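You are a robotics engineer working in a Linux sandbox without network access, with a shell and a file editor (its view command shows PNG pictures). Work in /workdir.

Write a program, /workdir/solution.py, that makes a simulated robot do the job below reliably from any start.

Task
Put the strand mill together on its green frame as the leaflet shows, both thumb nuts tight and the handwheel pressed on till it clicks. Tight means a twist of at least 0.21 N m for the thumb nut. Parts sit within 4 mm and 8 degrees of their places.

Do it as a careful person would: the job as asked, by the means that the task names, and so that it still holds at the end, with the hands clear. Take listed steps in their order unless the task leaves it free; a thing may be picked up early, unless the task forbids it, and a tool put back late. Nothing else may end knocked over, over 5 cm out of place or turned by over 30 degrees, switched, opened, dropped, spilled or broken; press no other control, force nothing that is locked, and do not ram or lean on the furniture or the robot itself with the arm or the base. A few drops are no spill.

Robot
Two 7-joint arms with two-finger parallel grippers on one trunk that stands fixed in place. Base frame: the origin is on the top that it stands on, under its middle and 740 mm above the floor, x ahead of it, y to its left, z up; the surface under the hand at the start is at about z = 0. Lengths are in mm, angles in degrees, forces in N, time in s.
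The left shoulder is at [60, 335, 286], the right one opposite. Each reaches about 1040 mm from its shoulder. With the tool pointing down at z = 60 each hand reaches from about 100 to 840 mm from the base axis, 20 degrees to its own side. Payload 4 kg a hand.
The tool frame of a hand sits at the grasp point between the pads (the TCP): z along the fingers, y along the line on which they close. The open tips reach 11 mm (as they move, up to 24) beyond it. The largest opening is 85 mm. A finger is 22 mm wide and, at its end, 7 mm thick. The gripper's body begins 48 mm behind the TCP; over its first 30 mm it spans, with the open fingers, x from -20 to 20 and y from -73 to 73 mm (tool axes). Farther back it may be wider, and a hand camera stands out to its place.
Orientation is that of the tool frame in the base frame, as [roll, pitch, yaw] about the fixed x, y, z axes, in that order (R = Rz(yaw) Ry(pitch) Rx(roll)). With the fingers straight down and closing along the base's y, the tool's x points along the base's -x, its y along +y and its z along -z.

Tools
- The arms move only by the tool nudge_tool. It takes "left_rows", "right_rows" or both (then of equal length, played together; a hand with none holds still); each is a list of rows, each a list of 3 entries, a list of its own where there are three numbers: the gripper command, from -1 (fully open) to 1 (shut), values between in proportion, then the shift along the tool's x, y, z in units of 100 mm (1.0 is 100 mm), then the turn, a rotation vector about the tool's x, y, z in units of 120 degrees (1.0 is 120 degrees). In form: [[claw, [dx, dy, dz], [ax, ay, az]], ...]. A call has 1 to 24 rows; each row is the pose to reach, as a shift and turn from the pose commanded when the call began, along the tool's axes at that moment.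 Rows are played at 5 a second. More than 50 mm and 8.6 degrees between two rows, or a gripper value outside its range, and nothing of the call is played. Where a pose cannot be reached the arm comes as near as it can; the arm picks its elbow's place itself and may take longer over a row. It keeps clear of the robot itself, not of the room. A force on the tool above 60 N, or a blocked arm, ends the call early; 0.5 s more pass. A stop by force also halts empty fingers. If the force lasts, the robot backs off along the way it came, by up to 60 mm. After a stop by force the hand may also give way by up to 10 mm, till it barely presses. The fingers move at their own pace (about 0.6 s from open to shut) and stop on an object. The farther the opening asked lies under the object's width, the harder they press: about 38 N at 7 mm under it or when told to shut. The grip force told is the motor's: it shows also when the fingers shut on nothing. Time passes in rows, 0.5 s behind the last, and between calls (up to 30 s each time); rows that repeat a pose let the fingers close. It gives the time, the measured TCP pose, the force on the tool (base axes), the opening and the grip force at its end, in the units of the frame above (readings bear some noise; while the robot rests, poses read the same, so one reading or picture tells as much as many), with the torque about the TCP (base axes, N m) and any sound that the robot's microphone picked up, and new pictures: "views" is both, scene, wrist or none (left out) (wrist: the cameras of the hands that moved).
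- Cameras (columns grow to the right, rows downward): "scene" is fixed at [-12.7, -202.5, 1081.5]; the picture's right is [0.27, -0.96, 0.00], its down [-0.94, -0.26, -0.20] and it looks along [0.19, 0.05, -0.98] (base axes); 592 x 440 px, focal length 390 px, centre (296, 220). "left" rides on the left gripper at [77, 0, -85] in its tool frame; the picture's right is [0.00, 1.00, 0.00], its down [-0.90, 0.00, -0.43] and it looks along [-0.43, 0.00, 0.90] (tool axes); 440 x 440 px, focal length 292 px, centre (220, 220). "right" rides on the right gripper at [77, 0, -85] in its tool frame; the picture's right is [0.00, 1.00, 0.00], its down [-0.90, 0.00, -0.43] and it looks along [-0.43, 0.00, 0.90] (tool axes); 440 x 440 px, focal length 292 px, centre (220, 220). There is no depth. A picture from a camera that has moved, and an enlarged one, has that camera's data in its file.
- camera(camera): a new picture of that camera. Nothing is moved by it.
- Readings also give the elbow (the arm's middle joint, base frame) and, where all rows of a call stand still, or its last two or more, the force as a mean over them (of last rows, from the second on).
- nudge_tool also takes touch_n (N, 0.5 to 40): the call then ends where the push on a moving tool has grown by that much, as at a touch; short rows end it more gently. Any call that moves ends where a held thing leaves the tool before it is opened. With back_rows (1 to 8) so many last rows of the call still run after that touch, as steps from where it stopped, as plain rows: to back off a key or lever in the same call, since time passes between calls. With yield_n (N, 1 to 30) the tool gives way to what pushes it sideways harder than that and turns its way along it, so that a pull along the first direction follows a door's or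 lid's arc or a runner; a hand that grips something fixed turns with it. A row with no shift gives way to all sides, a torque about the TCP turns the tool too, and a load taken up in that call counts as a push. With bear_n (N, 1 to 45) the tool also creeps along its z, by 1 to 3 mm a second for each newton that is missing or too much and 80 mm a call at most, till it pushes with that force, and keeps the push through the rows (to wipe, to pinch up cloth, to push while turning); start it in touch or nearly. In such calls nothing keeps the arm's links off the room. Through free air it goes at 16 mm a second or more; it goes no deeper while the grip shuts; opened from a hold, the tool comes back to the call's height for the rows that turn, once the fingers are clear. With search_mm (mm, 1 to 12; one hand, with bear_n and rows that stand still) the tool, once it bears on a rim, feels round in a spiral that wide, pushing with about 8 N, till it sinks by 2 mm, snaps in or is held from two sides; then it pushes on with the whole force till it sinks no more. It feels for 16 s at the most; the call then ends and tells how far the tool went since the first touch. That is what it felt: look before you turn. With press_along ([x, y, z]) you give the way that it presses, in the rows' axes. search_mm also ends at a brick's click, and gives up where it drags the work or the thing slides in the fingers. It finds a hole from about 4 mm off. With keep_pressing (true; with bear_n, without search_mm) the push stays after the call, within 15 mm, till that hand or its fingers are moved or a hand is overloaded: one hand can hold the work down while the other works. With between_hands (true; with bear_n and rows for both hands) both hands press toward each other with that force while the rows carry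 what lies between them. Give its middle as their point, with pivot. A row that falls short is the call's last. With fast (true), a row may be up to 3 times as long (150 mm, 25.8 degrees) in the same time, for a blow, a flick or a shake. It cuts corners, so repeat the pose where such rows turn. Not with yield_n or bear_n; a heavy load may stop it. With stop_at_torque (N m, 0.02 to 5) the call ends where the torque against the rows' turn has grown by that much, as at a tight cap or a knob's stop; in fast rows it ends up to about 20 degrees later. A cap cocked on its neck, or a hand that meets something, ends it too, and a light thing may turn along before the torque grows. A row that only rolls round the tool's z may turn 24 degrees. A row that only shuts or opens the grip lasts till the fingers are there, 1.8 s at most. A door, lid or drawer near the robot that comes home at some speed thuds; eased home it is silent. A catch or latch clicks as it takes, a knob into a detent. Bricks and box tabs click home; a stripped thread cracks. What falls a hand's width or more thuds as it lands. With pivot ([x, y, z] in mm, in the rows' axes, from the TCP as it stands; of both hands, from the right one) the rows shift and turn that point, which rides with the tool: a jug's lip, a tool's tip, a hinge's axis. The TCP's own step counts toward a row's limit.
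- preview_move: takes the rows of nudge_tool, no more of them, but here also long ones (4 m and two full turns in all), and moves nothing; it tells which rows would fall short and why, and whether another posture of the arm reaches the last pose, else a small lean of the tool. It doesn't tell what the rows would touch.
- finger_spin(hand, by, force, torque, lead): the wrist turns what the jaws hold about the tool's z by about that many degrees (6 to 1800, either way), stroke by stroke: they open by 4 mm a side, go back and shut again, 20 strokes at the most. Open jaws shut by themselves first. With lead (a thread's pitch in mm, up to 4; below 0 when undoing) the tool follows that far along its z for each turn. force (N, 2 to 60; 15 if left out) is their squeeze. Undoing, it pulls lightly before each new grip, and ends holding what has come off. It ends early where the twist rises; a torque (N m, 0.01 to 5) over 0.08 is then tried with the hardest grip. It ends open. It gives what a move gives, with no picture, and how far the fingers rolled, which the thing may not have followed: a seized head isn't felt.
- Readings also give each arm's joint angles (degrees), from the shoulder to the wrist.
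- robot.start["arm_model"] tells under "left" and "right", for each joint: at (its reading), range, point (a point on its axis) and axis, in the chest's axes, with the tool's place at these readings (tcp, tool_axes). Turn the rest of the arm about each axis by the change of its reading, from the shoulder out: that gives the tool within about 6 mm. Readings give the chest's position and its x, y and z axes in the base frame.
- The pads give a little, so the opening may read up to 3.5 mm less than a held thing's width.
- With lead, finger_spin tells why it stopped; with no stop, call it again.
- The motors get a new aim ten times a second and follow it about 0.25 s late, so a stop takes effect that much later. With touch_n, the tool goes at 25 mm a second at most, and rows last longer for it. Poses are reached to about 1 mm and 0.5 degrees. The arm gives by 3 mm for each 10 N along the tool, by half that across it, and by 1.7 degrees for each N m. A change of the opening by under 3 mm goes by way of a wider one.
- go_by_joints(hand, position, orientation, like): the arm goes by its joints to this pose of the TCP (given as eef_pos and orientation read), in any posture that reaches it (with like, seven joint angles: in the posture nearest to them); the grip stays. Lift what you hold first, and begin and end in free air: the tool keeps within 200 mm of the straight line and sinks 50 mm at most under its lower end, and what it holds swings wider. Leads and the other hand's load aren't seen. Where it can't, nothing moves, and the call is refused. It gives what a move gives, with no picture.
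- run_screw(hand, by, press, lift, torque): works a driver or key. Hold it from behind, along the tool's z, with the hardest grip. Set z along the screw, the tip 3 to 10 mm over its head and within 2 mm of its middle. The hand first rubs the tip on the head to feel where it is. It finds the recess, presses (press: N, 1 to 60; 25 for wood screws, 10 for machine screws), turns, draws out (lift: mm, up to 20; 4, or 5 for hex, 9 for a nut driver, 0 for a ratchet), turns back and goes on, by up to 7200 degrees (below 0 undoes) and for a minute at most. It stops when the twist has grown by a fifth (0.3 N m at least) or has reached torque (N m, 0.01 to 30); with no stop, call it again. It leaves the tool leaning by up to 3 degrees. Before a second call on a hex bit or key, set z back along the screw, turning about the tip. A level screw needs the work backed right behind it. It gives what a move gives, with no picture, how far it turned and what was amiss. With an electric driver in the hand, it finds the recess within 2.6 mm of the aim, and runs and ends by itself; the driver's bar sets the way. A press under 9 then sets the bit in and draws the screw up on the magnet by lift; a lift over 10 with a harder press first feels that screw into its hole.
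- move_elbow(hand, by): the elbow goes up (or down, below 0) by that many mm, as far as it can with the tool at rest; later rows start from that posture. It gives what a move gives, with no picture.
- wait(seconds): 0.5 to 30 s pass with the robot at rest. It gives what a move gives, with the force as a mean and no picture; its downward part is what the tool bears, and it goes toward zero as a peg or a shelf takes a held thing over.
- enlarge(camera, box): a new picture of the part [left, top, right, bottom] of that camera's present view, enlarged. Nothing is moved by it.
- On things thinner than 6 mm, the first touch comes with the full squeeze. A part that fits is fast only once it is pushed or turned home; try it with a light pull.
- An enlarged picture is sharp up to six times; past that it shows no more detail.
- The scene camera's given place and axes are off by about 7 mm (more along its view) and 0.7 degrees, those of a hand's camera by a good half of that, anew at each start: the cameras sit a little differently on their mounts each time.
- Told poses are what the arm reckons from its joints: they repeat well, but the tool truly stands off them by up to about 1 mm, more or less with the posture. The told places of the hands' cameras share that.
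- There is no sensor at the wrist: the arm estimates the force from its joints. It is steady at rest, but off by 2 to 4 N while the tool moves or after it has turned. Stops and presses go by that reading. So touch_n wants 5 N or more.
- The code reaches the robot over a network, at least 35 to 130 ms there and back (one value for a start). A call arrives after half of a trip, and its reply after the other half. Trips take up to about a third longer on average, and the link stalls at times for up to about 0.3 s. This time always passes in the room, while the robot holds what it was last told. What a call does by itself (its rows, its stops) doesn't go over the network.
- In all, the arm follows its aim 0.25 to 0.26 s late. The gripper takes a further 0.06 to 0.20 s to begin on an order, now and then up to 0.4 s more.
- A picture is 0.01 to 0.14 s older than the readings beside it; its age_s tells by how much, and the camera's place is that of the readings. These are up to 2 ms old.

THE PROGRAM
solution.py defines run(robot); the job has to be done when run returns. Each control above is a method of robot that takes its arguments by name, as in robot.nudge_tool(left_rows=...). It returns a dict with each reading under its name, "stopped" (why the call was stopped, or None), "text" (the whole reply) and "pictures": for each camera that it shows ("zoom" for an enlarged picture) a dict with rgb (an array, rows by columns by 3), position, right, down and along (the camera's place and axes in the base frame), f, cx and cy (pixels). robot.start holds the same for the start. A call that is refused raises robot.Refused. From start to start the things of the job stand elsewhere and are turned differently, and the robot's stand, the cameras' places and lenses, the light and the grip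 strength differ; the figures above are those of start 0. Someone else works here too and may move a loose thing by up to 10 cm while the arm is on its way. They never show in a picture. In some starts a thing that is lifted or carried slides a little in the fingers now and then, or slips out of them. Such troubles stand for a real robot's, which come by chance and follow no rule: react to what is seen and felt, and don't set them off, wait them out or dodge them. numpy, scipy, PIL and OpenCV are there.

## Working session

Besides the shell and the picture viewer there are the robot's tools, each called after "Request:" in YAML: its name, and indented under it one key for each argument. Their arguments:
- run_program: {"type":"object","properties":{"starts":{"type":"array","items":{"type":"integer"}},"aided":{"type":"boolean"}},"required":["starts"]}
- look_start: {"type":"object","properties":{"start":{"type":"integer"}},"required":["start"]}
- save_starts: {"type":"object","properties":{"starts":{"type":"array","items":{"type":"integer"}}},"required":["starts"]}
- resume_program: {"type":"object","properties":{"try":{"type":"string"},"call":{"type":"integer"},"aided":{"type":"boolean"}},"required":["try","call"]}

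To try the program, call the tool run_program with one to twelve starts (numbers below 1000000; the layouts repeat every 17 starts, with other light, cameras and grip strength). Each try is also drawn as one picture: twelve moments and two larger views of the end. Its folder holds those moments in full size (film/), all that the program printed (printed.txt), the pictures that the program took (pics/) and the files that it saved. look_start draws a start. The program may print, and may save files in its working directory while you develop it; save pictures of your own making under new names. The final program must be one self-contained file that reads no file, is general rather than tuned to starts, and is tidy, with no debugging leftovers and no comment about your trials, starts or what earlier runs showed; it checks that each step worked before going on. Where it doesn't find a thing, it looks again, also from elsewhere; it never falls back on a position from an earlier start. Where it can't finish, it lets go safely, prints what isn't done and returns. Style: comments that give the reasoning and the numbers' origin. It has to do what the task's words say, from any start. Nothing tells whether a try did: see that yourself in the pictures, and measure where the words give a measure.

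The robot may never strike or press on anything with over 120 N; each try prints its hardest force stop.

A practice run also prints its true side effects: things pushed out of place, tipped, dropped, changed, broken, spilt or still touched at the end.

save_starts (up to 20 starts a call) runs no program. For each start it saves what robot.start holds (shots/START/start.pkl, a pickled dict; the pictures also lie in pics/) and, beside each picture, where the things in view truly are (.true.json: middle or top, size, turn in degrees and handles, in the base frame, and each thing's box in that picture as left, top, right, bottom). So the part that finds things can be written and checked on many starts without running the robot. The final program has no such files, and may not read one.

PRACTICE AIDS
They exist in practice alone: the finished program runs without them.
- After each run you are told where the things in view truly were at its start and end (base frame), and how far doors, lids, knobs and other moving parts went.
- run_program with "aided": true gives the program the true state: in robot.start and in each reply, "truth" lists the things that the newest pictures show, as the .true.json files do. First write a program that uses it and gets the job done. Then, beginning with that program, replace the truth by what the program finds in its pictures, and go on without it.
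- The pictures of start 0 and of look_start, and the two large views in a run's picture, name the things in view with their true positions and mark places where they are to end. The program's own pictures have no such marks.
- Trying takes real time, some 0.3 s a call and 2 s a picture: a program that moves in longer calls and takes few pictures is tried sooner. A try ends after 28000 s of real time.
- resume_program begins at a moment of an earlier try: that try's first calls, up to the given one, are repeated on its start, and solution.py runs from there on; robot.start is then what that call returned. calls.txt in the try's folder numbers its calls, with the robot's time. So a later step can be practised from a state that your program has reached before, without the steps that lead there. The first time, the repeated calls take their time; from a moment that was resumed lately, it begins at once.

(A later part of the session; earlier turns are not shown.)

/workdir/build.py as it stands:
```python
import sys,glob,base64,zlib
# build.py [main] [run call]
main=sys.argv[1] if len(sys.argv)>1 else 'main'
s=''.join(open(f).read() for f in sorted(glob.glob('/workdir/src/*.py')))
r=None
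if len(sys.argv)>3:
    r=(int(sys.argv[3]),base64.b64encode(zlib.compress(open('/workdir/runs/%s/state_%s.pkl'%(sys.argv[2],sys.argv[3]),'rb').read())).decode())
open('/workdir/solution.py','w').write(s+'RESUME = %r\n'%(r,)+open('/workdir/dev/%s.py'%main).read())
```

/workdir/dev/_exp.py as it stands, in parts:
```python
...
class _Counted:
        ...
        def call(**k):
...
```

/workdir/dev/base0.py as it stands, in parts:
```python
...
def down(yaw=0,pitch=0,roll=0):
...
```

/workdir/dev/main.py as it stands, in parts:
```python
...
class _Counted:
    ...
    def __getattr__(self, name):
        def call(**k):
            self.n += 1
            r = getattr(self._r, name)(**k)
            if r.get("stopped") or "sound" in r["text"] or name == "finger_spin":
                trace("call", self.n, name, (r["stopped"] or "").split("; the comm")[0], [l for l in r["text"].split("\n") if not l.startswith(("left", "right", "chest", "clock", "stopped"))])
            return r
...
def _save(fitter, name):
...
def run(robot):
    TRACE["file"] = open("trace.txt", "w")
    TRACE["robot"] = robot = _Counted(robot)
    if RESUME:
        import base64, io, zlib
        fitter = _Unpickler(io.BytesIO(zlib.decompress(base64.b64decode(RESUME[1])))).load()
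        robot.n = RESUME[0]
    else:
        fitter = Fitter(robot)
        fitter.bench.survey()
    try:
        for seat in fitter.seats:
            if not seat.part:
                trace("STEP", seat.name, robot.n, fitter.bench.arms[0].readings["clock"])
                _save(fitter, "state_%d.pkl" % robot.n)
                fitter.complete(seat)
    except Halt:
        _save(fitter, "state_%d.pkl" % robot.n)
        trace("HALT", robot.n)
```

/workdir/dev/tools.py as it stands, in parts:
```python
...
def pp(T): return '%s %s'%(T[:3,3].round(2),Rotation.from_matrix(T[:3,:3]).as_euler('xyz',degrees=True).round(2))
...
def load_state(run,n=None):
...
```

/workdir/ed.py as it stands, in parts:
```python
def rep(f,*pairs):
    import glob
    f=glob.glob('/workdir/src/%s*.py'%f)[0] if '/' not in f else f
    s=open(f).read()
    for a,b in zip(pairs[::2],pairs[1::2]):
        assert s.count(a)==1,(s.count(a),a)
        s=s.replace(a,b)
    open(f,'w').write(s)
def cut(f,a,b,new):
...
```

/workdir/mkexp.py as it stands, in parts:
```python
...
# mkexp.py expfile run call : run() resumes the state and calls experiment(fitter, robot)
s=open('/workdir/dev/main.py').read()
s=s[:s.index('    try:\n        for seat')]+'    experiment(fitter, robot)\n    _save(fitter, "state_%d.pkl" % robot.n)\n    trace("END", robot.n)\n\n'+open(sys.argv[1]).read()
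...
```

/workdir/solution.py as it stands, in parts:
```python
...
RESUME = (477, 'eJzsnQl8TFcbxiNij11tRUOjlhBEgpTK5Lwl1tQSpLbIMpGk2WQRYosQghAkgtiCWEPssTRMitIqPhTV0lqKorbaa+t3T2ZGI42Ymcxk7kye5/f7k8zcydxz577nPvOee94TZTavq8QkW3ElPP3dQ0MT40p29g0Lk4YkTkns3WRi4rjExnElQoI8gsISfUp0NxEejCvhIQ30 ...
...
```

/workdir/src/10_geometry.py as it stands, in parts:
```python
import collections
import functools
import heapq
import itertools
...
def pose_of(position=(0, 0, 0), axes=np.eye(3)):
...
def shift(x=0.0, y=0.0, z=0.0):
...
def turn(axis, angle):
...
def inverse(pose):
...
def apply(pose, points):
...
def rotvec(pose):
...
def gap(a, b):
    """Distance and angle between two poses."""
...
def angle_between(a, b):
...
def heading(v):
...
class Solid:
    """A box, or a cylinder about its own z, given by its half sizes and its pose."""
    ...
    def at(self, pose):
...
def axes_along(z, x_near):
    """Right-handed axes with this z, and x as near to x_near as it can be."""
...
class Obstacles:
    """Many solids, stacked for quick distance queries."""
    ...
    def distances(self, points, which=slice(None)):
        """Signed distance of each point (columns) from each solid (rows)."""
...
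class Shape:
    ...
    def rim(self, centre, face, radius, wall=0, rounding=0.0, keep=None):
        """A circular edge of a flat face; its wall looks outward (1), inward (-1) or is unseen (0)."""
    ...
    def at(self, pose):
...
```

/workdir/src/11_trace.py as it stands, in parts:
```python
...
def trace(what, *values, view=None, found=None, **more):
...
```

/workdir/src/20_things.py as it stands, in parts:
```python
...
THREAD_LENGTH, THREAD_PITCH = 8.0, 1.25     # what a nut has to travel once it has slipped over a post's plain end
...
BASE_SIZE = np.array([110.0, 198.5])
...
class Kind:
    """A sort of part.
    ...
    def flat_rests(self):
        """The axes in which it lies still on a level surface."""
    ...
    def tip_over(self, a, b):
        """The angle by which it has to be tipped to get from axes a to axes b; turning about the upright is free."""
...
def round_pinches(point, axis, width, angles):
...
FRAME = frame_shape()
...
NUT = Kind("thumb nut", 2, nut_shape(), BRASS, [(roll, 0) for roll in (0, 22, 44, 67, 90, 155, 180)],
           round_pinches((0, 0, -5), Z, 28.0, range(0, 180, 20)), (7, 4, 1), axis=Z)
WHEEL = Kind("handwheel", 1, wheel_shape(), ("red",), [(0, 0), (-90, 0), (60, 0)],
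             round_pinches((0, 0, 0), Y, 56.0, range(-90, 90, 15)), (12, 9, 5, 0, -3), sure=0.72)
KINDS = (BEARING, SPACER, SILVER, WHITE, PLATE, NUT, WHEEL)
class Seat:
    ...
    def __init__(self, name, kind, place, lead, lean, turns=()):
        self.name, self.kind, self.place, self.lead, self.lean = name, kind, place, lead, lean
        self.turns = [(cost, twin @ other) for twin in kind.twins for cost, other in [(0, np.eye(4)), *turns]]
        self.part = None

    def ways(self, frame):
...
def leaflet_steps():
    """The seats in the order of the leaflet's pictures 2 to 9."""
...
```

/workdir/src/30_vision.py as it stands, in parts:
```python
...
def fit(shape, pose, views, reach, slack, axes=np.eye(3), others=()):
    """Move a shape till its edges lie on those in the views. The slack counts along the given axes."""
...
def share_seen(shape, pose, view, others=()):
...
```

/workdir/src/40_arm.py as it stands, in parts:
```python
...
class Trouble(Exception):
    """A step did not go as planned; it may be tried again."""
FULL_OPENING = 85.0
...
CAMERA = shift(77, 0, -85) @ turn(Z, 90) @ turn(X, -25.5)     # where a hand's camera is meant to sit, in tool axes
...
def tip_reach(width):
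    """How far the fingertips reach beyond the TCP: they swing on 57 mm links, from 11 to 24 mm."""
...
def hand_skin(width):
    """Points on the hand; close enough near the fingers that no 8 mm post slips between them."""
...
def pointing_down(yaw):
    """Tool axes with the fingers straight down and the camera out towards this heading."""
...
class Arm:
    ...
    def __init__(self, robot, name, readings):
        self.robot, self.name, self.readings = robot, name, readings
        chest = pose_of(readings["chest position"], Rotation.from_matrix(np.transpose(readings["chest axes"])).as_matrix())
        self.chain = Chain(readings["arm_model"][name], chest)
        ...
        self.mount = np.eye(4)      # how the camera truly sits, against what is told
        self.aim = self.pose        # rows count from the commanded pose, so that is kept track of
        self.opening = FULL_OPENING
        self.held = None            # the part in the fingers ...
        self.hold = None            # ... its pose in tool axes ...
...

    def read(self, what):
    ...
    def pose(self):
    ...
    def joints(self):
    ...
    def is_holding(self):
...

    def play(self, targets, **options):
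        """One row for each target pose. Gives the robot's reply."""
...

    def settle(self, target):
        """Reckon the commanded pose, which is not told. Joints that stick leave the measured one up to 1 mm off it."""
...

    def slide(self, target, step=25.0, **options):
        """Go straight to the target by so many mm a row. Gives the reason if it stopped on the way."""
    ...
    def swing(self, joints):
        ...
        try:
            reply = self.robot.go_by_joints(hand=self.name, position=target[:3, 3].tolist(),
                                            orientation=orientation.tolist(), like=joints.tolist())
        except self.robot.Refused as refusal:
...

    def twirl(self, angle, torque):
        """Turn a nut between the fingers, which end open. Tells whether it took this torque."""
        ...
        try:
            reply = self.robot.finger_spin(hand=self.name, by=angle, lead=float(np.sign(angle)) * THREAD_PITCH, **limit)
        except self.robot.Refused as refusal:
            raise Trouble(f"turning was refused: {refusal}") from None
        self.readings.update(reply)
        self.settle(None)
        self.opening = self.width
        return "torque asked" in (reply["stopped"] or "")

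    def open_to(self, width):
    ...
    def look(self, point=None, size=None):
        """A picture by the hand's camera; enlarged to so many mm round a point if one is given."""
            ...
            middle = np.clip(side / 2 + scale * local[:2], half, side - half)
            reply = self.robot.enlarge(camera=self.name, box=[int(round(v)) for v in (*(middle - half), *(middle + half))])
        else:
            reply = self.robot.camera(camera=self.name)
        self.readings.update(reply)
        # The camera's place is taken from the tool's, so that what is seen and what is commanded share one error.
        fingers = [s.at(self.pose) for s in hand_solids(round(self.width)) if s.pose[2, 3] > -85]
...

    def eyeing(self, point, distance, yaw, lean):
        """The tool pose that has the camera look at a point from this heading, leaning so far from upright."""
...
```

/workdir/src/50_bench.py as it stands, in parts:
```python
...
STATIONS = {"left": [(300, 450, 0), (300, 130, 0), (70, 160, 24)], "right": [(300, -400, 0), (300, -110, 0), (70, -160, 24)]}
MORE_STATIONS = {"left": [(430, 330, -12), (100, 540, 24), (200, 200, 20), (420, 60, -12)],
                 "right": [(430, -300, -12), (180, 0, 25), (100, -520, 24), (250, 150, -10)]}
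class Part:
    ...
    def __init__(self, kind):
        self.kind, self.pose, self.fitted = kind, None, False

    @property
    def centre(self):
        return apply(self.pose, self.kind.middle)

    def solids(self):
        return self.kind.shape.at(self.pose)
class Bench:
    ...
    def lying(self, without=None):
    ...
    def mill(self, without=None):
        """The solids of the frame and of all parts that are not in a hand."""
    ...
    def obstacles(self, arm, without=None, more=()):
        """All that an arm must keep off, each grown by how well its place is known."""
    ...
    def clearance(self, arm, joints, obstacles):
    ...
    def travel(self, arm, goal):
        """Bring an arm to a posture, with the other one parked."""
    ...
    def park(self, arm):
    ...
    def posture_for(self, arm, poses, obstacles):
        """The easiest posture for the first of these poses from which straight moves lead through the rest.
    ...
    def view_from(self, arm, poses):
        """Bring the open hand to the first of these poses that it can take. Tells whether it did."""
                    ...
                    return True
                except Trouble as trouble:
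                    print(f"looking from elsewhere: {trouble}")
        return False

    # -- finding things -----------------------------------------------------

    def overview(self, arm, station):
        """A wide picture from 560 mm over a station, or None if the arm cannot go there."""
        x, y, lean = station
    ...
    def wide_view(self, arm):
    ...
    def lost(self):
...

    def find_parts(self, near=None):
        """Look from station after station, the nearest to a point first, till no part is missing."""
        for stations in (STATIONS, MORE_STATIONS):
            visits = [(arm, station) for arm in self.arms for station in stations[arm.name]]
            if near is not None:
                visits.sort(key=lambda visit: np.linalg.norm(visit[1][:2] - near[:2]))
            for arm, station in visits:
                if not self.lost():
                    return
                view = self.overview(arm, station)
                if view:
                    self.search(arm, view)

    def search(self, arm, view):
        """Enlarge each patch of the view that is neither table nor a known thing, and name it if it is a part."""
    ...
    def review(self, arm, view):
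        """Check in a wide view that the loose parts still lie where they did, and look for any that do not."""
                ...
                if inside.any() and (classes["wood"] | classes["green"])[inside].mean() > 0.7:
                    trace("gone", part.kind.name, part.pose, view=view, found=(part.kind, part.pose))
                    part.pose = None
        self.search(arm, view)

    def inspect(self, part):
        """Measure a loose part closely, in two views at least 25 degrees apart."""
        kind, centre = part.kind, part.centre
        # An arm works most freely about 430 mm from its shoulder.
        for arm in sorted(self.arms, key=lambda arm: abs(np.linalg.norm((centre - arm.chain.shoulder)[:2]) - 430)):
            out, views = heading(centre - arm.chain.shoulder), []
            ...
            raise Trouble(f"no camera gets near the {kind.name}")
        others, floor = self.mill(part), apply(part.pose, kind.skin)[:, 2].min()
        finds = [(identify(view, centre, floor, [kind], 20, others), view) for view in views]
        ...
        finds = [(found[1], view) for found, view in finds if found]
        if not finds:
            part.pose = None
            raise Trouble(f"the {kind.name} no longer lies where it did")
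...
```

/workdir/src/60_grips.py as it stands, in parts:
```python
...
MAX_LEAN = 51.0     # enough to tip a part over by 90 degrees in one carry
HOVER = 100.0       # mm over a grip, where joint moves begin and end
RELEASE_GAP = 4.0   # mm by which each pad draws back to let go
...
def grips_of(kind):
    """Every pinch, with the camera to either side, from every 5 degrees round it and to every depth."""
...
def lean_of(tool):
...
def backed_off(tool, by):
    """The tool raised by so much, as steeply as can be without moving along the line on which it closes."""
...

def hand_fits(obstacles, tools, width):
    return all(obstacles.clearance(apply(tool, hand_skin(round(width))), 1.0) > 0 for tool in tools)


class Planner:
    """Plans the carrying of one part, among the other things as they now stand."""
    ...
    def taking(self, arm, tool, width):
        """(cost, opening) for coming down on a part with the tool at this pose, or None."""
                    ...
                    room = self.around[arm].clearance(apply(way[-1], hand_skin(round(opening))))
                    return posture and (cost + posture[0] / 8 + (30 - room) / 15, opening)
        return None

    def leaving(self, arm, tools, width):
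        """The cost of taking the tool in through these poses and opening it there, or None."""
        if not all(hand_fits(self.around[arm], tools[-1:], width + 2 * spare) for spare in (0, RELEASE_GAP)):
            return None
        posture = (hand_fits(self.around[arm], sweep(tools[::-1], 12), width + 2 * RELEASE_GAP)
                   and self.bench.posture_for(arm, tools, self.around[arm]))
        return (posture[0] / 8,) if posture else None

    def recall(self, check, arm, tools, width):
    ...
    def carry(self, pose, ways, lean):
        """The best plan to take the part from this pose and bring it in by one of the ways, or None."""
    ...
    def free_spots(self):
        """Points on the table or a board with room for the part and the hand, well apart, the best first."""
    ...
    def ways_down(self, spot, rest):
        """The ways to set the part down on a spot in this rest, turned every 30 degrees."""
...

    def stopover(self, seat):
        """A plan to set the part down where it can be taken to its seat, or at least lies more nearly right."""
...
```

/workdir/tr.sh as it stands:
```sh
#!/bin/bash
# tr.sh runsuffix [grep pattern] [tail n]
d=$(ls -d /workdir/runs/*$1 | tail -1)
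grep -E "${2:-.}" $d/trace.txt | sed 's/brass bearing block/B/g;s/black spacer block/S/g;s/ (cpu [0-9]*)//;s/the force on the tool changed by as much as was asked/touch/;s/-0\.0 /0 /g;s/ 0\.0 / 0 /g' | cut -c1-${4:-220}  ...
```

```bash
cd /workdir && cat ed.py && cat > tmp/p.py <<'E'
import sys; sys.path.insert(0,'/workdir')
from ed import *
cut('40','    def play(self, targets','    def settle(self','''    def call(self, control, **arguments):
        """Use one of the robot's controls, and note what it reads and hears. Gives the reply."""
        try:
            reply = getattr(self.robot, control)(**arguments)
        except self.robot.Refused as refusal:
            raise Trouble(f"{control} was refused: {refusal}") from None
        self.readings.update(reply)
        self.heard += str(reply.get("heard", ""))
        return reply

    def play(self, targets, **options):
        """One row for each target pose. Gives the robot's reply."""
        steps = [inverse(self.aim) @ target for target in targets]
        claw = 1 - 2 * self.opening / FULL_OPENING
        rows = [[claw, (step[:3, 3] / 100).tolist(), (rotvec(step) / 120).tolist()] for step in steps]
        reply = self.call("nudge_tool", **{f"{self.name}_rows": rows}, **options)
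        self.settle(None if reply["stopped"] or "bear_n" in options else targets[-1])
        return reply

''')
cut('40','''        try:
            reply = self.robot.go_by_joints''','    def twirl','''        stopped = self.call("go_by_joints", hand=self.name, position=target[:3, 3].tolist(),
                            orientation=orientation.tolist(), like=joints.tolist())["stopped"]
        self.settle(None if stopped else target)
        self.hover = self.aim[:3, 3]
        return stopped

    def push(self, along, force, rows=8, **options):
        """Creep along a direction till the tool presses with this force."""
        self.play([self.aim] * rows, bear_n=force, press_along=(along @ self.aim[:3, :3]).tolist(), **options)

''')
cut('40','''        try:
            reply = self.robot.finger_spin''','        self.settle(None)\n        self.opening','''        reply = self.call("finger_spin", hand=self.name, by=angle, lead=float(np.sign(angle)) * THREAD_PITCH, **limit)
''')
rep('40','''            reply = self.robot.enlarge(camera=self.name, box=[int(round(v)) for v in (*(middle - half), *(middle + half))])
        else:
            reply = self.robot.camera(camera=self.name)
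        self.readings.update(reply)
''','''            reply = self.call("enlarge", camera=self.name, box=[int(round(v)) for v in (*(middle - half), *(middle + half))])
        else:
            reply = self.call("camera", camera=self.name)
''','''        self.opening = FULL_OPENING
''','''        self.hover = self.aim[:3, 3]    # where the last joint move ended, in free air
        self.heard = ""
        self.opening = FULL_OPENING
''')
rep('20','round_pinches((0, 0, 0), Y, 56.0, range(-90, 90, 15))','round_pinches((0, -4, 0), Y, 56.0, range(-90, 90, 15))',
'WHEEL = Kind(','# The wheel is held 4 mm towards its crank, which keeps the 22 mm fingers off the blocks.\nWHEEL = Kind(',
'        self.part = None\n','        self.part, self.done = None, False\n')
rep('60','''        if not all(hand_fits(self.around[arm], tools[-1:], width + 2 * spare) for spare in (0, RELEASE_GAP)):
''','''        room = 3 * (self.kind is WHEEL)     # it is pushed on farther, by the roller's end play
        if not all(hand_fits(self.around[arm], tools[-1:], width + 2 * spare, room) for spare in (0, RELEASE_GAP)):
''','''def hand_fits(obstacles, tools, width):
    return all(obstacles.clearance(apply(tool, hand_skin(round(width))), 1.0) > 0 for tool in tools)''','''def hand_fits(obstacles, tools, width, room=0):
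    return all(obstacles.clearance(apply(tool, hand_skin(round(width))), room + 1.0) > room for tool in tools)''',
'''return posture and (cost + posture[0] / 8 + (30 - room) / 15, opening)''','''return posture and (cost + posture[0] / 8 + (30 - room) / 15 + self.distrust(arm, tool), opening)''',
'''        return (posture[0] / 8,) if posture else None
''','''        return (posture[0] / 8 + self.distrust(arm, tools[-1]),) if posture else None

    def distrust(self, arm, tool):
        """A cost for repeating what has ended in a setback with this part."""
        return sum((1 + (arm is other)) * np.less(gap(tool, pose), (30, 18)).all() for other, pose in self.part.tried)
''','''    def stopover(self, seat):''','''    def way_aside(self, arm):
        """A way to set the part down just as this arm now holds it, or None."""
        grip = inverse(arm.hold)
        for spot in self.free_spots():
            ways = [[step @ twin for step in way] for rest in self.kind.flat_rests()
                    for _, way in self.ways_down(spot, rest) for twin in self.kind.twins]
            for way in sorted(ways, key=lambda way: lean_of(way[-1] @ grip)):
                if lean_of(way[-1] @ grip) < MAX_LEAN and self.leaving(arm, [step @ grip for step in way], arm.pinch):
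                    return way
        return None

    def stopover(self, seat):''')
rep('50','''        self.kind, self.pose, self.fitted = kind, None, False
''','''        self.kind, self.pose, self.fitted = kind, None, False
        self.trail = None   # the point near which it was lost
        self.tried = []     # (arm, tool pose) of the carries that were begun but not finished

    def lose(self, near):
        self.pose, self.fitted, self.trail = None, False, near
''','''    def find_parts(self, near=None):
        """Look from station after station, the nearest to a point first, till no part is missing."""
        for stations in (STATIONS, MORE_STATIONS):
            visits = [(arm, station) for arm in self.arms for station in stations[arm.name]]
            if near is not None:
                visits.sort(key=lambda visit: np.linalg.norm(visit[1][:2] - near[:2]))
            for arm, station in visits:
                if not self.lost():
                    return
                view = self.overview(arm, station)
                if view:
                    self.search(arm, view)
''','''    def handiest(self, point):
        """Both arms, first the one that suits a point better. An arm works most freely 430 mm from its shoulder."""
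        return sorted(self.arms, key=lambda arm: abs(np.linalg.norm((point - arm.chain.shoulder)[:2]) - 430))

    def find_parts(self):
        """Look where parts were lost, then from station after station, till none is missing."""
        trails = [part.trail for part in self.lost() if part.trail is not None]
        visits = [(self.handiest(trail)[0], (*trail[:2], lean)) for lean in (0, 20) for trail in trails]
        visits += [(arm, station) for stations in (STATIONS, MORE_STATIONS) for arm in self.arms for station in stations[arm.name]]
        for arm, station in visits:
            if self.lost() and (view := self.overview(arm, station)):
                self.search(arm, view)
''','''        # An arm works most freely about 430 mm from its shoulder.
        for arm in sorted(self.arms, key=lambda arm: abs(np.linalg.norm((centre - arm.chain.shoulder)[:2]) - 430)):''','''        for arm in self.handiest(centre):''',
'''view=view, found=(part.kind, part.pose))
                    part.pose = None''','''view=view, found=(part.kind, part.pose))
                    part.lose(part.centre)''','''        if not finds:
            part.pose = None''','''        if not finds:
            part.lose(centre)''')
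E
python3 tmp/p.py
```

```text
def rep(f,*pairs):
    import glob
    f=glob.glob('/workdir/src/%s*.py'%f)[0] if '/' not in f else f
    s=open(f).read()
    for a,b in zip(pairs[::2],pairs[1::2]):
        assert s.count(a)==1,(s.count(a),a)
        s=s.replace(a,b)
    open(f,'w').write(s)
def cut(f,a,b,new):
    import glob
    f=glob.glob('/workdir/src/%s*.py'%f)[0] if '/' not in f else f
    s=open(f).read();assert s.count(a)==1,(s.count(a),a)
    i=s.index(a);j=s.index(b,i+1) if b else len(s)
    open(f,'w').write(s[:i]+new+s[j:])
```

```bash
cd /workdir && cat > src/70_job.py <<'E'
# ---------------------------------------------------------------------------
# The job.
# ---------------------------------------------------------------------------

LIGHT_TOUCH = 7.0   # N; the force reading wanders by up to 4 N while the tool moves
FIRM_TOUCH = 12.0   # N; more than a part needs to slide down its posts
# A nut is tight from 0.21 N m on. The wrist misjudges a twist by about 0.1 N m, so the last turn goes on till
# the pads are about to slip, which is still too little to strip the thread.
SNUG, TIGHT = 0.30, 0.45
TRIES = 10          # setbacks allowed in one step


def unless(stopped):
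    if stopped:
        raise Trouble(stopped)


class Fitter:
    def __init__(self, robot):
        self.bench = Bench(robot)
        self.seats = leaflet_steps()

    # -- one step -----------------------------------------------------------

    def complete(self, seat):
        """Keep at one step of the leaflet till its part is seen in place."""
        for _ in range(TRIES):
            try:
                self.free_hands()
                for _ in range(6):
                    if not seat.part:
                        self.advance(seat)
                if seat.part:
                    self.finish(seat)
                    print(f"done: {seat.name}")
                    return
            except Trouble as trouble:
                print(f"{seat.name}: {trouble}")
                trace("TROUBLE", str(trouble))
        raise Trouble(f"the {seat.name} could not be fitted")

    def advance(self, seat):
        """Carry one part: into the seat if that can be done, else out of the way or to where it is easier to take."""
        bench = self.bench
        bench.find_parts()
        loose = [part for part in bench.lying() if not part.fitted]
        parts = [part for part in loose if part.kind is seat.kind]
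        if not parts:
            raise Trouble(f"no {seat.kind.name} is to be seen")
        place = (bench.frame @ seat.place)[:3, 3]
        part = min(parts, key=lambda part: (round(seat.kind.tip_over(part.pose, seat.place) / 90), not self.in_the_way(part),
                                            np.linalg.norm(part.centre - place)))
        stray = next((other for other in loose if other is not part and self.in_the_way(other)), None)
        bench.inspect(stray or part)
        planner = Planner(bench, stray or part)
        if stray:
            own = [later for later in self.seats if later.kind is stray.kind and not later.part]
            seat = min(own, key=lambda later: stray.kind.tip_over(stray.pose, later.place))
        elif plan := planner.carry(part.pose, seat.ways(bench.frame), seat.lean):
            self.take(plan)
            self.install(plan, seat)
            return
        plan = planner.stopover(seat)
        if not plan:
            raise Trouble(f"no grip reaches the {planner.kind.name}")
        self.take(plan)
        self.set_down(plan.arm, plan.way)
        del plan.part.tried[-2:]

    def in_the_way(self, part):
        """Whether a part lies on the frame's base, where the growing mill would shut it in."""
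        zone = Solid((*BASE_SIZE / 2, 200), self.bench.frame)
        return Obstacles([zone]).clearance(apply(part.pose, part.kind.skin)) < 0

    def finish(self, seat):
        """Tighten the seat's part if it is a nut, and see that it sits in its place."""
        bench, part = self.bench, seat.part
        try:
            if part.kind is NUT:
                self.tighten(part, bench.frame @ seat.place)
            if not any(self.sits(part, arm) for arm in bench.close_ups(part, 3)):
                part.lose(part.centre)
                raise Trouble(f"the {part.kind.name} does not sit in its place")
        finally:
            seat.part = part if part.fitted else None
        seat.done = True

    def sits(self, part, arm):
        """Whether this hand's camera sees a fitted part within the 4 mm and 8 degrees that the task allows."""
        kind, others = part.kind, self.bench.mill(part)
        view = arm.look(part.centre, 2 * kind.radius + 30)
        pose = fit(kind.shape, part.pose, [view], 3, (2, 2, 2, 2, 2, 2), others=others)
        trace("confirm", kind.name, inverse(part.pose) @ pose, share_seen(kind.shape, pose, view, others), view=view, found=(kind, pose), others=others)
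        return share_seen(kind.shape, pose, view, others) > kind.sure - 0.1 and np.less(gap(pose, part.pose), (4, 8)).all()

    # -- taking and setting down --------------------------------------------

    def go_to(self, arm, tools):
        """Travel to the first of these tool poses, in a posture that also serves for the rest."""
        posture = self.bench.posture_for(arm, tools, self.bench.obstacles(arm))
        if not posture:
            raise Trouble(f"the {arm.name} arm does not reach")
        self.bench.travel(arm, posture[1])

    def take(self, plan):
        arm, part, grip = plan.arm, plan.part, plan.grip
        kind, others = part.kind, self.bench.mill(part)
        part.tried += [(arm, part.pose @ grip.tool), (arm, plan.way[-1] @ grip.tool)]
        arm.open_to(plan.opening)
        self.go_to(arm, [backed_off(part.pose @ grip.tool, HOVER), part.pose @ grip.tool])
        # The last look is from just over the part, so that it cannot be moved unnoticed.
        for height in (HOVER - 10, 45):
            unless(arm.slide(backed_off(part.pose @ grip.tool, height), 15))
            view = arm.look(part.centre, 2 * kind.radius + 30)
            pose = fit(kind.shape, part.pose, [view], 2.5, (2, 2, 0.7, 0.5, 0.5, 2), others=others)
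            trace("approach", height, pose, share_seen(kind.shape, pose, view, others), view=view, found=(kind, pose), others=others)
            if share_seen(kind.shape, pose, view, others) < 0.5 or gap(pose, part.pose)[0] > 4:
                raise Trouble(f"the {kind.name} is not seen where it lay")
            part.pose = pose
        tool = part.pose @ grip.tool
        if arm.slide(tool, 4, touch_n=LIGHT_TOUCH) and gap(arm.pose, tool)[0] > 2:
            raise Trouble(f"a finger met something beside the {kind.name}")
        arm.open_to(0)
        trace("shut", arm.width, grip.width, arm.pose, tool, arm.read("wrist_force"))
        # The pads give by up to 3.5 mm.
        if not grip.width - 4.5 < arm.width < grip.width + 2:
            arm.open_to(plan.opening)
            raise Trouble(f"the fingers did not close squarely on the {kind.name}")
        arm.held, arm.hold, arm.pinch = part, inverse(grip.tool), arm.width
        unless(arm.slide(backed_off(tool, 25), 5, touch_n=2 * FIRM_TOUCH) or arm.slide(backed_off(tool, HOVER)))
        self.check_hold(arm)

    def check_hold(self, arm):
        """Measure how the part now sits in the fingers: the pads leave it free to slide and swivel between them."""
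        kind = arm.held.kind
        if not arm.is_holding():
            raise Trouble(f"the {kind.name} has slipped out of the fingers")
        view = arm.look(apply(arm.pose @ arm.hold, kind.middle), 2 * kind.radius + 40)
        fits = [fit(kind.shape, arm.pose @ turn(Y, swivel) @ arm.hold, [view], reach, (4, 0.7, 4, 1, 6, 1), arm.pose[:3, :3])
                for swivel, reach in ((0, 1.5), (0, 4), (0, 8), (-12, 6), (12, 6), (-25, 6), (25, 6))]
        # The less a fit departs from the last hold, the more it is believed.
        best = max(fits, key=lambda pose: share_seen(kind.shape, pose, view) - sum(gap(pose, arm.pose @ arm.hold)) / 200)
        trace("hold", inverse(arm.pose) @ best @ inverse(arm.hold), [share_seen(kind.shape, pose, view) for pose in [best] + fits], arm.width, view=view, found=(kind, best))
        if share_seen(kind.shape, best, view) < 0.5:
            raise Trouble(f"the {kind.name} has shifted in the fingers")
        arm.hold = inverse(arm.pose) @ best
        return view

    def set_down(self, arm, way):
        """Lower the held part onto the table till it touches, let go and rise."""
        self.go_to(arm, [step @ inverse(arm.hold) for step in way])
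        unless(arm.slide(shift(z=45) @ way[-1] @ inverse(arm.hold)))
        with contextlib.suppress(Trouble):      # a part that cannot be made out is set down by touch alone
            self.check_hold(arm)
        tool = way[-1] @ inverse(arm.hold)
        if not arm.slide(shift(z=5) @ tool, 4, touch_n=LIGHT_TOUCH):
            arm.slide(shift(z=-3) @ tool, 1, touch_n=LIGHT_TOUCH)
        trace("set down", arm.pose, tool, arm.read("wrist_force"))
        part, as_planned = arm.held, arm.is_holding() and gap(arm.pose, tool)[0] < 5
        self.let_go(arm, way[-1])
        if not as_planned:
            part.lose(part.centre)
        unless(arm.slide(backed_off(arm.aim, 40), 12))
        arm.withdraw()

    @staticmethod
    def let_go(arm, pose):
        arm.open_to(arm.pinch + 2 + 2 * RELEASE_GAP)
        arm.held.pose, arm.held = pose, None

    def free_hands(self):
        """After a setback, get both hands empty and back up in free air."""
        for arm in self.bench.arms:
            if arm.held:
                arm.open_to(0)      # gives fingers that have lost their part the time to shut
                if not arm.is_holding():
                    arm.held.lose(arm.pose[:3, 3])
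                    arm.held = None
            arm.withdraw()
            if arm.held:
                way = Planner(self.bench, arm.held).way_aside(arm)
                self.set_down(arm, way or [shift(z=HOVER) @ arm.held.pose, arm.held.pose])

    # -- fitting ------------------------------------------------------------

    def sight(self, arm, way):
        """The tool poses for a way into the mill, corrected by where this hand sees the frame from here.

        The held part is measured from the same place, so the errors of arm and camera cancel.
        """
        bench = self.bench
        views = [self.check_hold(arm), arm.look()]
        others = [solid for part in bench.lying() for solid in part.solids()] + arm.held.kind.shape.at(arm.pose @ arm.hold)
        frame = fit(FRAME, bench.frame, views, 4, (1.5, 1.5, 1.5, 0.2, 0.2, 0.3), others=others)
        trace("sight", inverse(bench.frame) @ frame, share_seen(FRAME, frame, views[1], others), view=views[1], found=(FRAME, frame), others=others)
        # The obstacles are grown by 1.5 mm, which a part that has slid may use up.
        if not hand_fits(bench.obstacles(arm), [way[-1] @ inverse(arm.hold)], arm.pinch, -2.0):
            raise Trouble(f"the {arm.held.kind.name} has slid too far in the fingers")
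        return [frame @ inverse(bench.frame) @ step @ inverse(arm.hold) for step in way]

    def install(self, plan, seat):
        arm, part, way = plan.arm, plan.part, plan.way
        if part.kind is NUT:        # it only slips over the plain end of its post
            way = [way[0], shift(z=THREAD_LENGTH) @ way[-1]]
        self.go_to(arm, [step @ inverse(arm.hold) for step in way])
        (self.press_on if part.kind is WHEEL else self.lower_in)(arm, way)
        self.let_go(arm, way[-1])
        part.fitted, seat.part = True, part
        if part.kind is WHEEL:
            unless(arm.slide(pose_of((way[1] - way[2])[:3, 3]) @ arm.aim, 5))
        if part.kind is not NUT:
            unless(arm.slide(backed_off(arm.aim, arm.hover[2] + 25 - arm.aim[2, 3]), 12))
        if part.kind is WHEEL and not arm.has_clicked():
            part.fitted, seat.part = False, None
            raise Trouble("the handwheel has come loose again")

    def feel_in(self, arm, home, along):
        """Move the held part in till the tool is home, feeling round for the hole wherever it bears on a rim.

        The holes have under 1 mm of play, less than the arm can be aimed. Tells whether it got there.
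        """
        def left():
            return (home[:3, 3] - arm.pose[:3, 3]) @ along

        arm.slide(pose_of(3 * along) @ home, 2.5, touch_n=LIGHT_TOUCH)
        for _ in range(3):
            before = left()
            trace("felt", inverse(self.bench.frame) @ arm.pose @ arm.hold, before, arm.read("wrist_force"))
            if before < 2.5 or not arm.is_holding():
                break
            arm.push(along, 10, 2, search_mm=4)
            if left() > before - 2:
                break
        if left() >= 2.5 or not arm.is_holding():
            # The tool also stops short if the part has slid out of the fingers a little.
            place = home @ arm.hold
            self.check_hold(arm)
            home = place @ inverse(arm.hold)
        return left() < 2.5

    def lower_in(self, arm, way):
        """Lower the held part over the posts, or between them, till it sits."""
        for _ in range(3):
            over, home = self.sight(arm, way)
            unless(arm.slide(shift(z=-4) @ over, 5))
            try:
                if self.feel_in(arm, home, -Z):
                    return
            except Trouble:
                if not arm.is_holding():
                    return      # let slip on the way down, it has most likely fallen into place; that is checked next
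            unless(arm.slide(shift(z=over[2, 3] - arm.aim[2, 3]) @ arm.aim, 5, touch_n=2 * FIRM_TOUCH))
        raise Trouble(f"the {arm.held.kind.name} does not go down")

    def press_on(self, arm, way):
        """Bring the held wheel down beside the roller's stub, feel its bore onto it and push till it clicks."""
        along = self.bench.frame[:3, 1]
        for _ in range(3):
            over, beside, home = self.sight(arm, way)
            place = home @ arm.hold
            unless(arm.slide(beside, 5, touch_n=FIRM_TOUCH))
            self.check_hold(arm)
            home = place @ inverse(arm.hold)
            unless(arm.slide(pose_of(-18 * along) @ home, 3))
            arm.heard = ""
            with contextlib.suppress(Trouble):
                if self.feel_in(arm, home, along) and not arm.has_clicked():
                    arm.push(along, 20)
            if arm.has_clicked():
                return
            unless(arm.slide(pose_of((beside - arm.aim)[:3, 3] @ along * along) @ arm.aim, 3, touch_n=2 * FIRM_TOUCH)
                   or arm.slide(over, 12))
        raise Trouble("the handwheel does not click")

    def tighten(self, nut, place):
        """Run a nut that has been set on its post down the thread and tighten it."""
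        arm = self.hand_round(nut)
        # Six turns take it down. The strokes leave the hand a little askew, so it is set straight every other turn.
        for _ in range(7):
            tight = arm.twirl(800, SNUG)
            self.square_up(arm, nut)
            if tight and nut.pose[2, 3] < place[2, 3] + THREAD_LENGTH / 2 + 1:
                arm.twirl(40, TIGHT)
                nut.pose = place
                unless(arm.slide(shift(z=55) @ arm.aim, 12))
                return
            if tight:
                arm.twirl(-400, None)       # it binds before it is down: start the thread anew
                self.square_up(arm, nut)
        raise Trouble("the nut does not come tight")

    def hand_round(self, nut):
        """Have a hand's open fingers round a nut on its post. Gives that arm."""
        bench = self.bench
        arm = min(bench.arms, key=lambda arm: gap(arm.pose, nut.pose)[0])
        if gap(arm.pose, nut.pose)[0] > 70:
            for arm in bench.handiest(nut.centre):
                if bench.view_from(arm, [pose_of(nut.centre + 65 * Z, pointing_down(yaw)) for yaw in range(0, 360, 45)]):
                    break
            else:
                raise Trouble("no hand reaches the nut")
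        self.square_up(arm, nut)
        return arm

    def square_up(self, arm, nut):
        """Find a nut on its post and bring the open fingers upright round it."""
        arm.open_to(42)
        view = arm.look(nut.centre, 70)
        guesses = [fit(NUT.shape, shift(z=-drop) @ nut.pose, [view], 2, (1, 1, 3, 0.2, 0.2, 0.2)) for drop in (0, -2, 2, 4)]
        nut.pose = max(guesses, key=lambda guess: share_seen(NUT.shape, guess, view))
        trace("nut", inverse(self.bench.frame) @ nut.pose, inverse(nut.pose) @ arm.pose, share_seen(NUT.shape, nut.pose, view), view=view, found=(NUT, nut.pose))
        if share_seen(NUT.shape, nut.pose, view) < 0.6:
            nut.lose(nut.centre)
            raise Trouble("the nut is not on its post")
        # The fingertips end 3 mm over the plate when the nut is down.
        unless(arm.slide(pose_of(nut.pose[:3, 3] + (tip_reach(28) - 12) * Z, axes_along(-Z, arm.aim[:3, 0])), 8))


E
cat > tmp/p.py <<'E'
import sys; sys.path.insert(0,'/workdir')
from ed import *
rep('10','import collections\n','import collections\nimport contextlib\n')
rep('40','''    def twirl(self''','''    def withdraw(self):
        """Go back up to where the hand came down from."""
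        if self.hover[2] > self.aim[2, 3] + 2:
            self.slide(pose_of(self.hover, self.aim[:3, :3]), 10)

    def has_clicked(self):
        """Whether the handwheel's catch has been heard to snap in, and not to pop out since."""
        return max(self.heard.rfind("snap"), self.heard.rfind("click")) > self.heard.rfind("pop")

    def twirl(self''')
cut('50','    def inspect(self, part):','        others, floor = self.mill(part)','''    def close_ups(self, part, count):
        """Bring a camera near a part so many times, from sides at least 25 degrees apart. Yields the arm each time.

        For a part that has just been fitted, the place from which the hand has risen serves first.
        """
        centre, used = part.centre, []
        for arm in sorted(self.handiest(centre), key=lambda arm: np.linalg.norm(arm.pose[:3, 3] - centre) > 200):
            if part.fitted and np.linalg.norm(arm.pose[:3, 3] - centre) < 200:
                arm.open_to(FULL_OPENING)
                used.append((arm.pose @ CAMERA)[:3, 2])
                yield arm
            out = heading(centre - arm.chain.shoulder)
            poses = [arm.eyeing(centre, distance + 2 * part.kind.radius, out + yaw, lean) for distance in (190, 260, 340)
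                     for yaw in (0, -45, 45, -90, 90, 135, -135) for lean in (20, -10, 5, 32, -22)]
            while len(used) < count and self.view_from(
                    arm, [pose for pose in poses if all(angle_between((pose @ CAMERA)[:3, 2], old) > 25 for old in used)]):
                used.append((arm.pose @ CAMERA)[:3, 2])
                yield arm

    def inspect(self, part):
        """Measure a loose part closely, in two views."""
        kind, centre, views = part.kind, part.centre, []
        for arm in self.close_ups(part, 2):
            if not views:
                self.review(arm, self.wide_view(arm))
                if part.pose is None or np.linalg.norm(part.centre - centre) > 20:
                    raise Trouble(f"the {kind.name} no longer lies where it did")
            views.append(arm.look(centre, 2 * kind.radius + 50))
        if not views:
            raise Trouble(f"no camera gets near the {kind.name}")
''')
rep('/workdir/dev/main.py','''            if not seat.part:''','''            if not seat.done:''','''    except Halt:
        _save(fitter, "state_%d.pkl" % robot.n)
        trace("HALT", robot.n)''','''    except Trouble as trouble:
        _save(fitter, "state_%d.pkl" % robot.n)
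        trace("GIVE UP", robot.n, str(trouble))
        print("GIVE UP", trouble)
    fitter.free_hands()
    for arm in fitter.bench.arms:
        fitter.bench.park(arm)
    trace("END", robot.n, fitter.bench.arms[0].readings["clock"], [seat.name for seat in fitter.seats if not seat.done])''',
'''or "sound" in r["text"] or''','''or r.get("heard") or''','''        robot.n = RESUME[0]
''','''        robot.n = RESUME[0]
        for a in fitter.bench.arms: a.__dict__.setdefault("heard", ""); a.__dict__.setdefault("hover", a.aim[:3, 3])
        for a in fitter.bench.parts: a.__dict__.setdefault("tried", []); a.__dict__.setdefault("trail", None)
        for a, new in zip(fitter.seats, leaflet_steps()):
            new.part, new.done = a.part, a.__dict__.get("done", bool(a.part)); a.__dict__ = new.__dict__
''','''    try:
        for seat in''','''    _free = Fitter.free_hands
    def free_hands(self):
        _save(self, "state_%d.pkl" % robot.n)
        trace("try", robot.n)
        _free(self)
    Fitter.free_hands = free_hands
    try:
        for seat in''')
E
python3 tmp/p.py && python3 build.py main 017_start4 477
```

```text
(no output)
```

Request:
resume_program:
  try: "017_start4"
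  call: 477

```text
start 4: the program ran to its end; ended at 1427 s after 34 calls; force stops 0; side effects: none; picture: runs/023_start4/film.png
truly, at the start (base frame, mm): brass bearing block middle [78.0, 99.0, 8.0], turned 166.0 degrees; black spacer block middle [-7.0, 213.0, 16.0], turned 83.0 degrees; brass bearing block middle [225.0, 321.0, 18.0], turned -89.0 degrees; brass bearing block middle [431.0, 277.0, 8.0], turned 174.0 degrees; black spacer block middle [230.0, 193.0, 26.0], turned -12.0 degrees; brass bearing block middle [325.0, 322.0, 18.0], turned -89.0 degrees; top plate middle [347.0, 27.0, 15.0], turned -89.0 degrees; silver grooved roller middle [190.0, -224.0, 32.0], turned 4.0 degrees; white grooved roller middle [257.0, -214.0, 32.0], turned -3.0 degrees; thumb nut middle [404.0, -170.0, 8.0], turned 118.0 degrees; thumb nut middle [109.0, -21.0, 8.0], turned -127.0 degrees; red handwheel middle [334.0, -302.0, 38.0], turned -179.0 degrees; mill leaflet middle [555.0, -89.0, 133.0], turned -93.0 degrees; block board middle [275.0, 251.0, 5.0], turned -89.0 degrees; roller board middle [265.0, -224.0, 17.0], turned -89.0 degrees
truly, at the end (base frame, mm): black spacer block middle [221.0, -60.0, 64.0], turned 90.0 degrees; brass bearing block middle [220.0, -60.0, 42.0], turned -90.0 degrees; black spacer block middle [220.0, 80.0, 64.0], turned -90.0 degrees; brass bearing block middle [220.0, -60.0, 87.0], turned 90.0 degrees; top plate middle [220.0, 10.0, 109.0], turned -90.0 degrees; silver grooved roller middle [220.0, 3.0, 49.0], turned 180.0 degrees; white grooved roller middle [220.0, 10.0, 80.0], turned 0.0 degrees; thumb nut middle [244.0, -60.0, 109.0], turned -22.0 degrees; thumb nut middle [196.0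, 80.0, 109.0], turned 50.0 degrees; red handwheel middle [220.0, -95.0, 49.0], turned 180.0 degrees; red gift box middle [255.0, -705.0, 26.0], turned -90.0 degrees; gold divider middle [241.0, -475.0, 22.0], turned -90.0 degrees; gold divider middle [205.0, -475.0, 22.0], turned -90.0 degrees; gold divider middle [277.0, -475.0, 22.0], turned -90.0 degrees; gold divider middle [169.0, -475.0, 22.0], turned -90.0 degrees; divider rack middle [223.0, -475.0, 9.0], turned -90.0 degrees
done: handwheel
```

```bash
cd /workdir && ./tr.sh start4 '.' 60 200
```

```text
STEP handwheel 477 1353.70
try 477
inspect handwheel <331.7 -290.9 36.2 | 0 0.0 1.0> <332.2 -291.4 37.7 | 0.1 2.3 0.9> #1
inspect handwheel <331.7 -290.9 36.2 | 0 0.0 1.0> <332.0 -291.1 38.0 | 1.0 2.1 0.9> #2
inspected <332.1 -291.3 37.7 | 0 0.0 0.9> 10.06
plan handwheel [left <-3.7 -6.5 14.0 | -164.8 9.7 -87.4> 56.00 74.00] 5.78 7090
approach 90.00 <333.1 -291.2 38.0 | 0.4 0.2 0.7> 0.83 #3
approach 45 <332.7 -291.4 38.7 | 0.7 0.3 0.7> 0.85 #4
shut 55.60 56.00 <329.0 -298.0 52.6 | -165.1 10.3 -86.4> <329.1 -298.2 52.6 | -165.0 10.4 -86.8> [0.40 0.30 -1.00]
hold <-0.2 0.7 -0.9 | -0.1 0.2 0.9> [0.91 0.91 0.90 0.87 0.89 0.87 0.36 0.43] 55.60 #5
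hold <0.1 0.1 -0.1 | 0.2 0 0.1> [0.91 0.91 0.89 0.89 0.91 0.87 0.37 0.44] 55.60 #6
sight <-1.6 0.4 0.5 | 0.1 -0.2 0.0> 0.98 #7
hold <0.2 0.1 -0.1 | 0.3 -0.3 -0.0> [0.91 0.89 0.90 0.90 0.91 0.90 0.38 0.45] 55.60 #8
call 504 nudge_tool  [heard: snap]
felt <-1.7 -94.0 50.2 | 0.1 -0.1 -0.2> -0.71 [0.50 -4.20 -0.30]
confirm handwheel <-1.3 0.3 2.0 | 1.3 1.8 -0.1> 0.85 #9
try 509
END 511 1427.30 []
```

View /workdir/runs/023_start4/film.png

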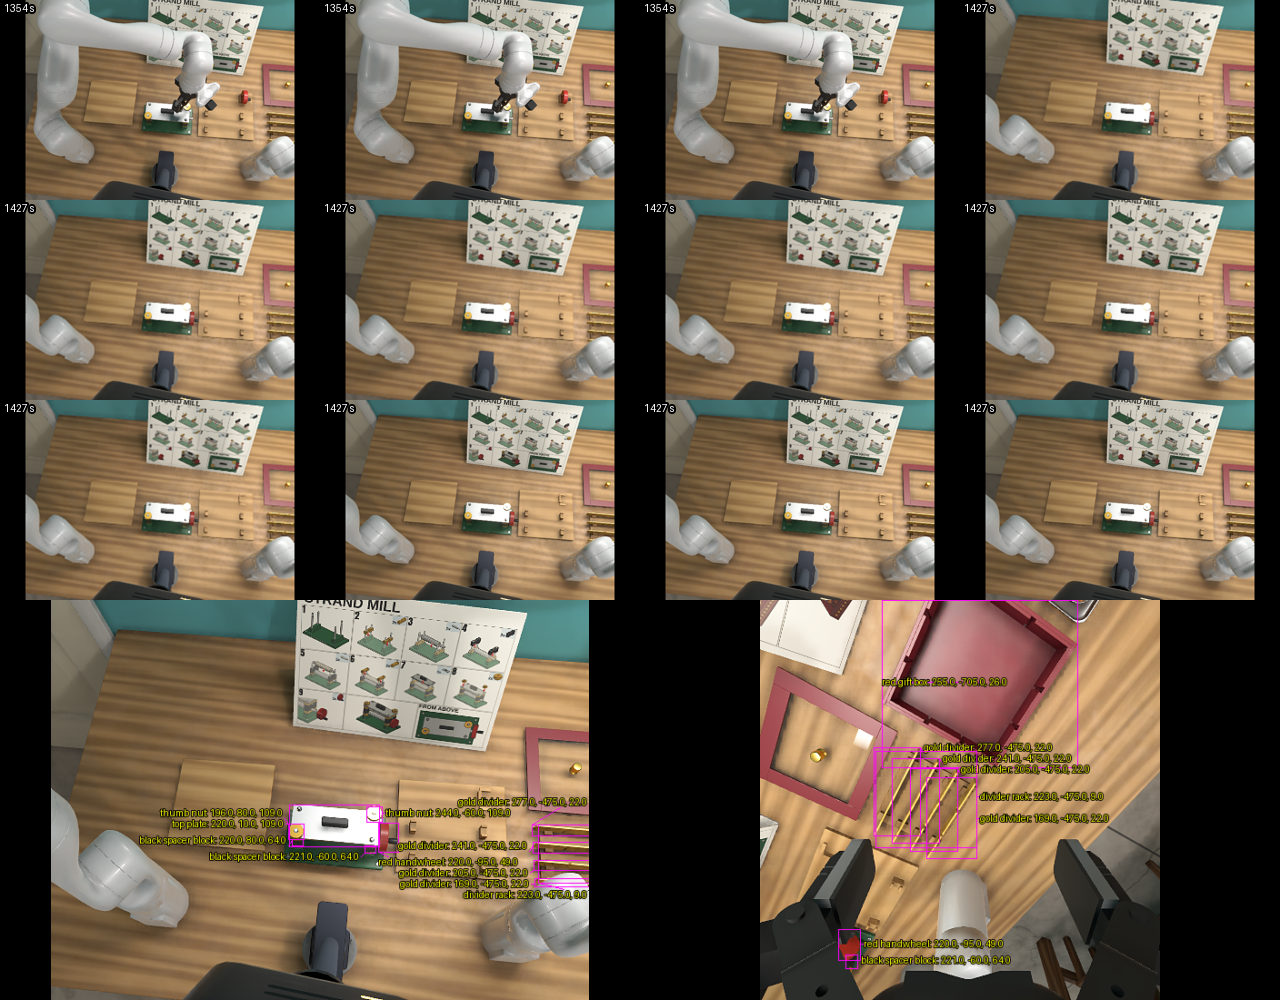

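```bash
cd /workdir && cat > tmp/a.py <<'E'
exec(open('/workdir/dev/tools.py').read())
F=load_state('023_start4',477);b=F.bench
part=[p for p in b.parts if p.kind is WHEEL][0]; part.pose=shift(332.2,-291.2,37.7)@turn(Z,.8)
seat=F.seats[-1]
P=Planner(b,part)
ways=seat.ways(b.frame)
arm=b.arms[0]
for g in grips_of(WHEEL):
    t=part.pose@g.tool
    if abs(t[2,1])<.01 and t[1,2]>0 and lean_of(t)<41 and t[1,0]<0 and g.cost<3:
        tools=[s@g.tool for s in ways[0][1]]
        pts=apply(tools[-1],hand_skin(56));d=P.around[arm].distances(pts);i,j=np.unravel_index(d.argmin(),d.shape)
        print(pp(g.tool),round(g.cost,1),P.taking(arm,t,g.width),P.leaving(arm,tools,g.width),d.min().round(1),hand_skin(56)[j],P.around[arm].centre[i])
E
python3 tmp/a.py | sed 's/np.float64//g'
```

```text
[ 0.   -4.67  7.65] [180.   5. -90.] 0.0 ((0.0), 74.0) None 0.4 [-19.5 -20.  -57. ] [244.67 -60.81 110.85]
[ 0.   -4.93 10.64] [180.   5. -90.] 1.0 ((0.0), 74.0) None 0.9 [-19.5 -20.  -57. ] [244.67 -60.81 110.85]
[ 0.   -5.28 14.63] [180.   5. -90.] 2.3 ((0.0), 74.0) None 1.8 [-17.   -27.23 -39.47] [244.67 -60.81 110.85]
[ 0.   -5.33  7.57] [180.  10. -90.] 0.0 None ((0.0),) 4.5 [-17.    31.58  -8.23] [200.82 -61.09  64.5 ]
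[ 0.   -5.86 10.52] [180.  10. -90.] 1.0 None ((0.0),) 5.0 [-17.    31.58  -8.23] [200.82 -61.09  64.5 ]
[ 0.   -6.55 14.46] [180.  10. -90.] 2.3 None ((0.0),) 5.7 [-17.    31.58  -8.23] [200.82 -61.09  64.5 ]
[ 0.   -5.99  7.42] [180.  15. -90.] 0.0 None ((0.0),) 4.8 [-11.   -28.    19.68] [240.52 -60.84  41.5 ]
[ 0.   -6.77 10.32] [180.  15. -90.] 1.0 None ((0.0),) 5.5 [-11.   -28.    19.68] [240.52 -60.84  41.5 ]
[ 0.   -7.8  14.18] [180.  15. -90.] 2.3 None ((0.0),) 6.6 [-11.   -28.    19.68] [240.52 -60.84  41.5 ]
[ 0.   -6.63  7.22] [180.  20. -90.] 0.0 None ((0.0),) 4.1 [-11.    28.    19.68] [200.82 -61.09  41.5 ]
[ 0.   -7.65 10.04] [180.  20. -90.] 1.0 None ((0.0),) 5.1 [-11.    28.    19.68] [200.82 -61.09  41.5 ]
[ 0.   -9.02 13.8 ] [180.  20. -90.] 2.3 None ((0.0),) 6.5 [-11.    28.    19.68] [200.82 -61.09  41.5 ]
[ 0.   -7.25  6.96] [180.  25. -90.] 0.0 None ((0.0),) 3.5 [-11.    28.    19.68] [200.82 -61.09  41.5 ]
[ 0.   -8.51  9.68] [180.  25. -90.] 1.0 None ((0.0),) 4.7 [-11.    28.    19.68] [200.82 -61.09  41.5 ]
[  0.   -10.21  13.31] [180.  25. -90.] 2.3 None ((0.0),) 6.4 [-11.    28.    19.68] [200.82 -61.09  41.5 ]
[ 0.   -7.84  6.65] [180.  30. -90.] 0.0 None None 3.0 [-11.    28.    19.68] [200.82 -61.09  41.5 ]
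[ 0.   -9.34  9.25] [180.  30. -90.] 1.0 None ((0.0),) 4.5 [-11.   -28.    19.68] [240.52 -60.84  41.5 ]
[  0.   -11.34  12.72] [180.  30. -90.] 2.3 None ((0.0),) 6.5 [-11.   -28.    19.68] [240.52 -60.84  41.5 ]
[ 0.   -8.41  6.29] [180.  35. -90.] 0.0 None None 2.6 [-11.   -28.    19.68] [240.52 -60.84  41.5 ]
[  0.   -10.13   8.75] [180.  35. -90.] 1.0 None ((0.0),) 4.3 [-11.    28.    19.68] [200.82 -61.09  41.5 ]
[  0.   -12.42  12.03] [180.  35. -90.] 2.3 None ((0.0),) 6.6 [-11.   -28.    19.68] [240.52 -60.84  64.5 ]
[ 0.   -8.94  5.89] [180.  40. -90.] 0.0 None None 2.4 [-11.    28.    19.68] [200.82 -61.09  41.5 ]
[  0.   -10.87   8.18] [180.  40. -90.] 1.0 None ((0.7105739346096243),) 4.3 [-11.    28.    19.68] [200.82 -61.09  41.5 ]
[  0.   -13.44  11.25] [180.  40. -90.] 2.3 None ((0.8215515165786783),) 6.9 [-11.    28.    19.68] [200.82 -61.09  64.5 ]
```

```bash
cd /workdir && python3 build.py
```

```text
(no output)
```

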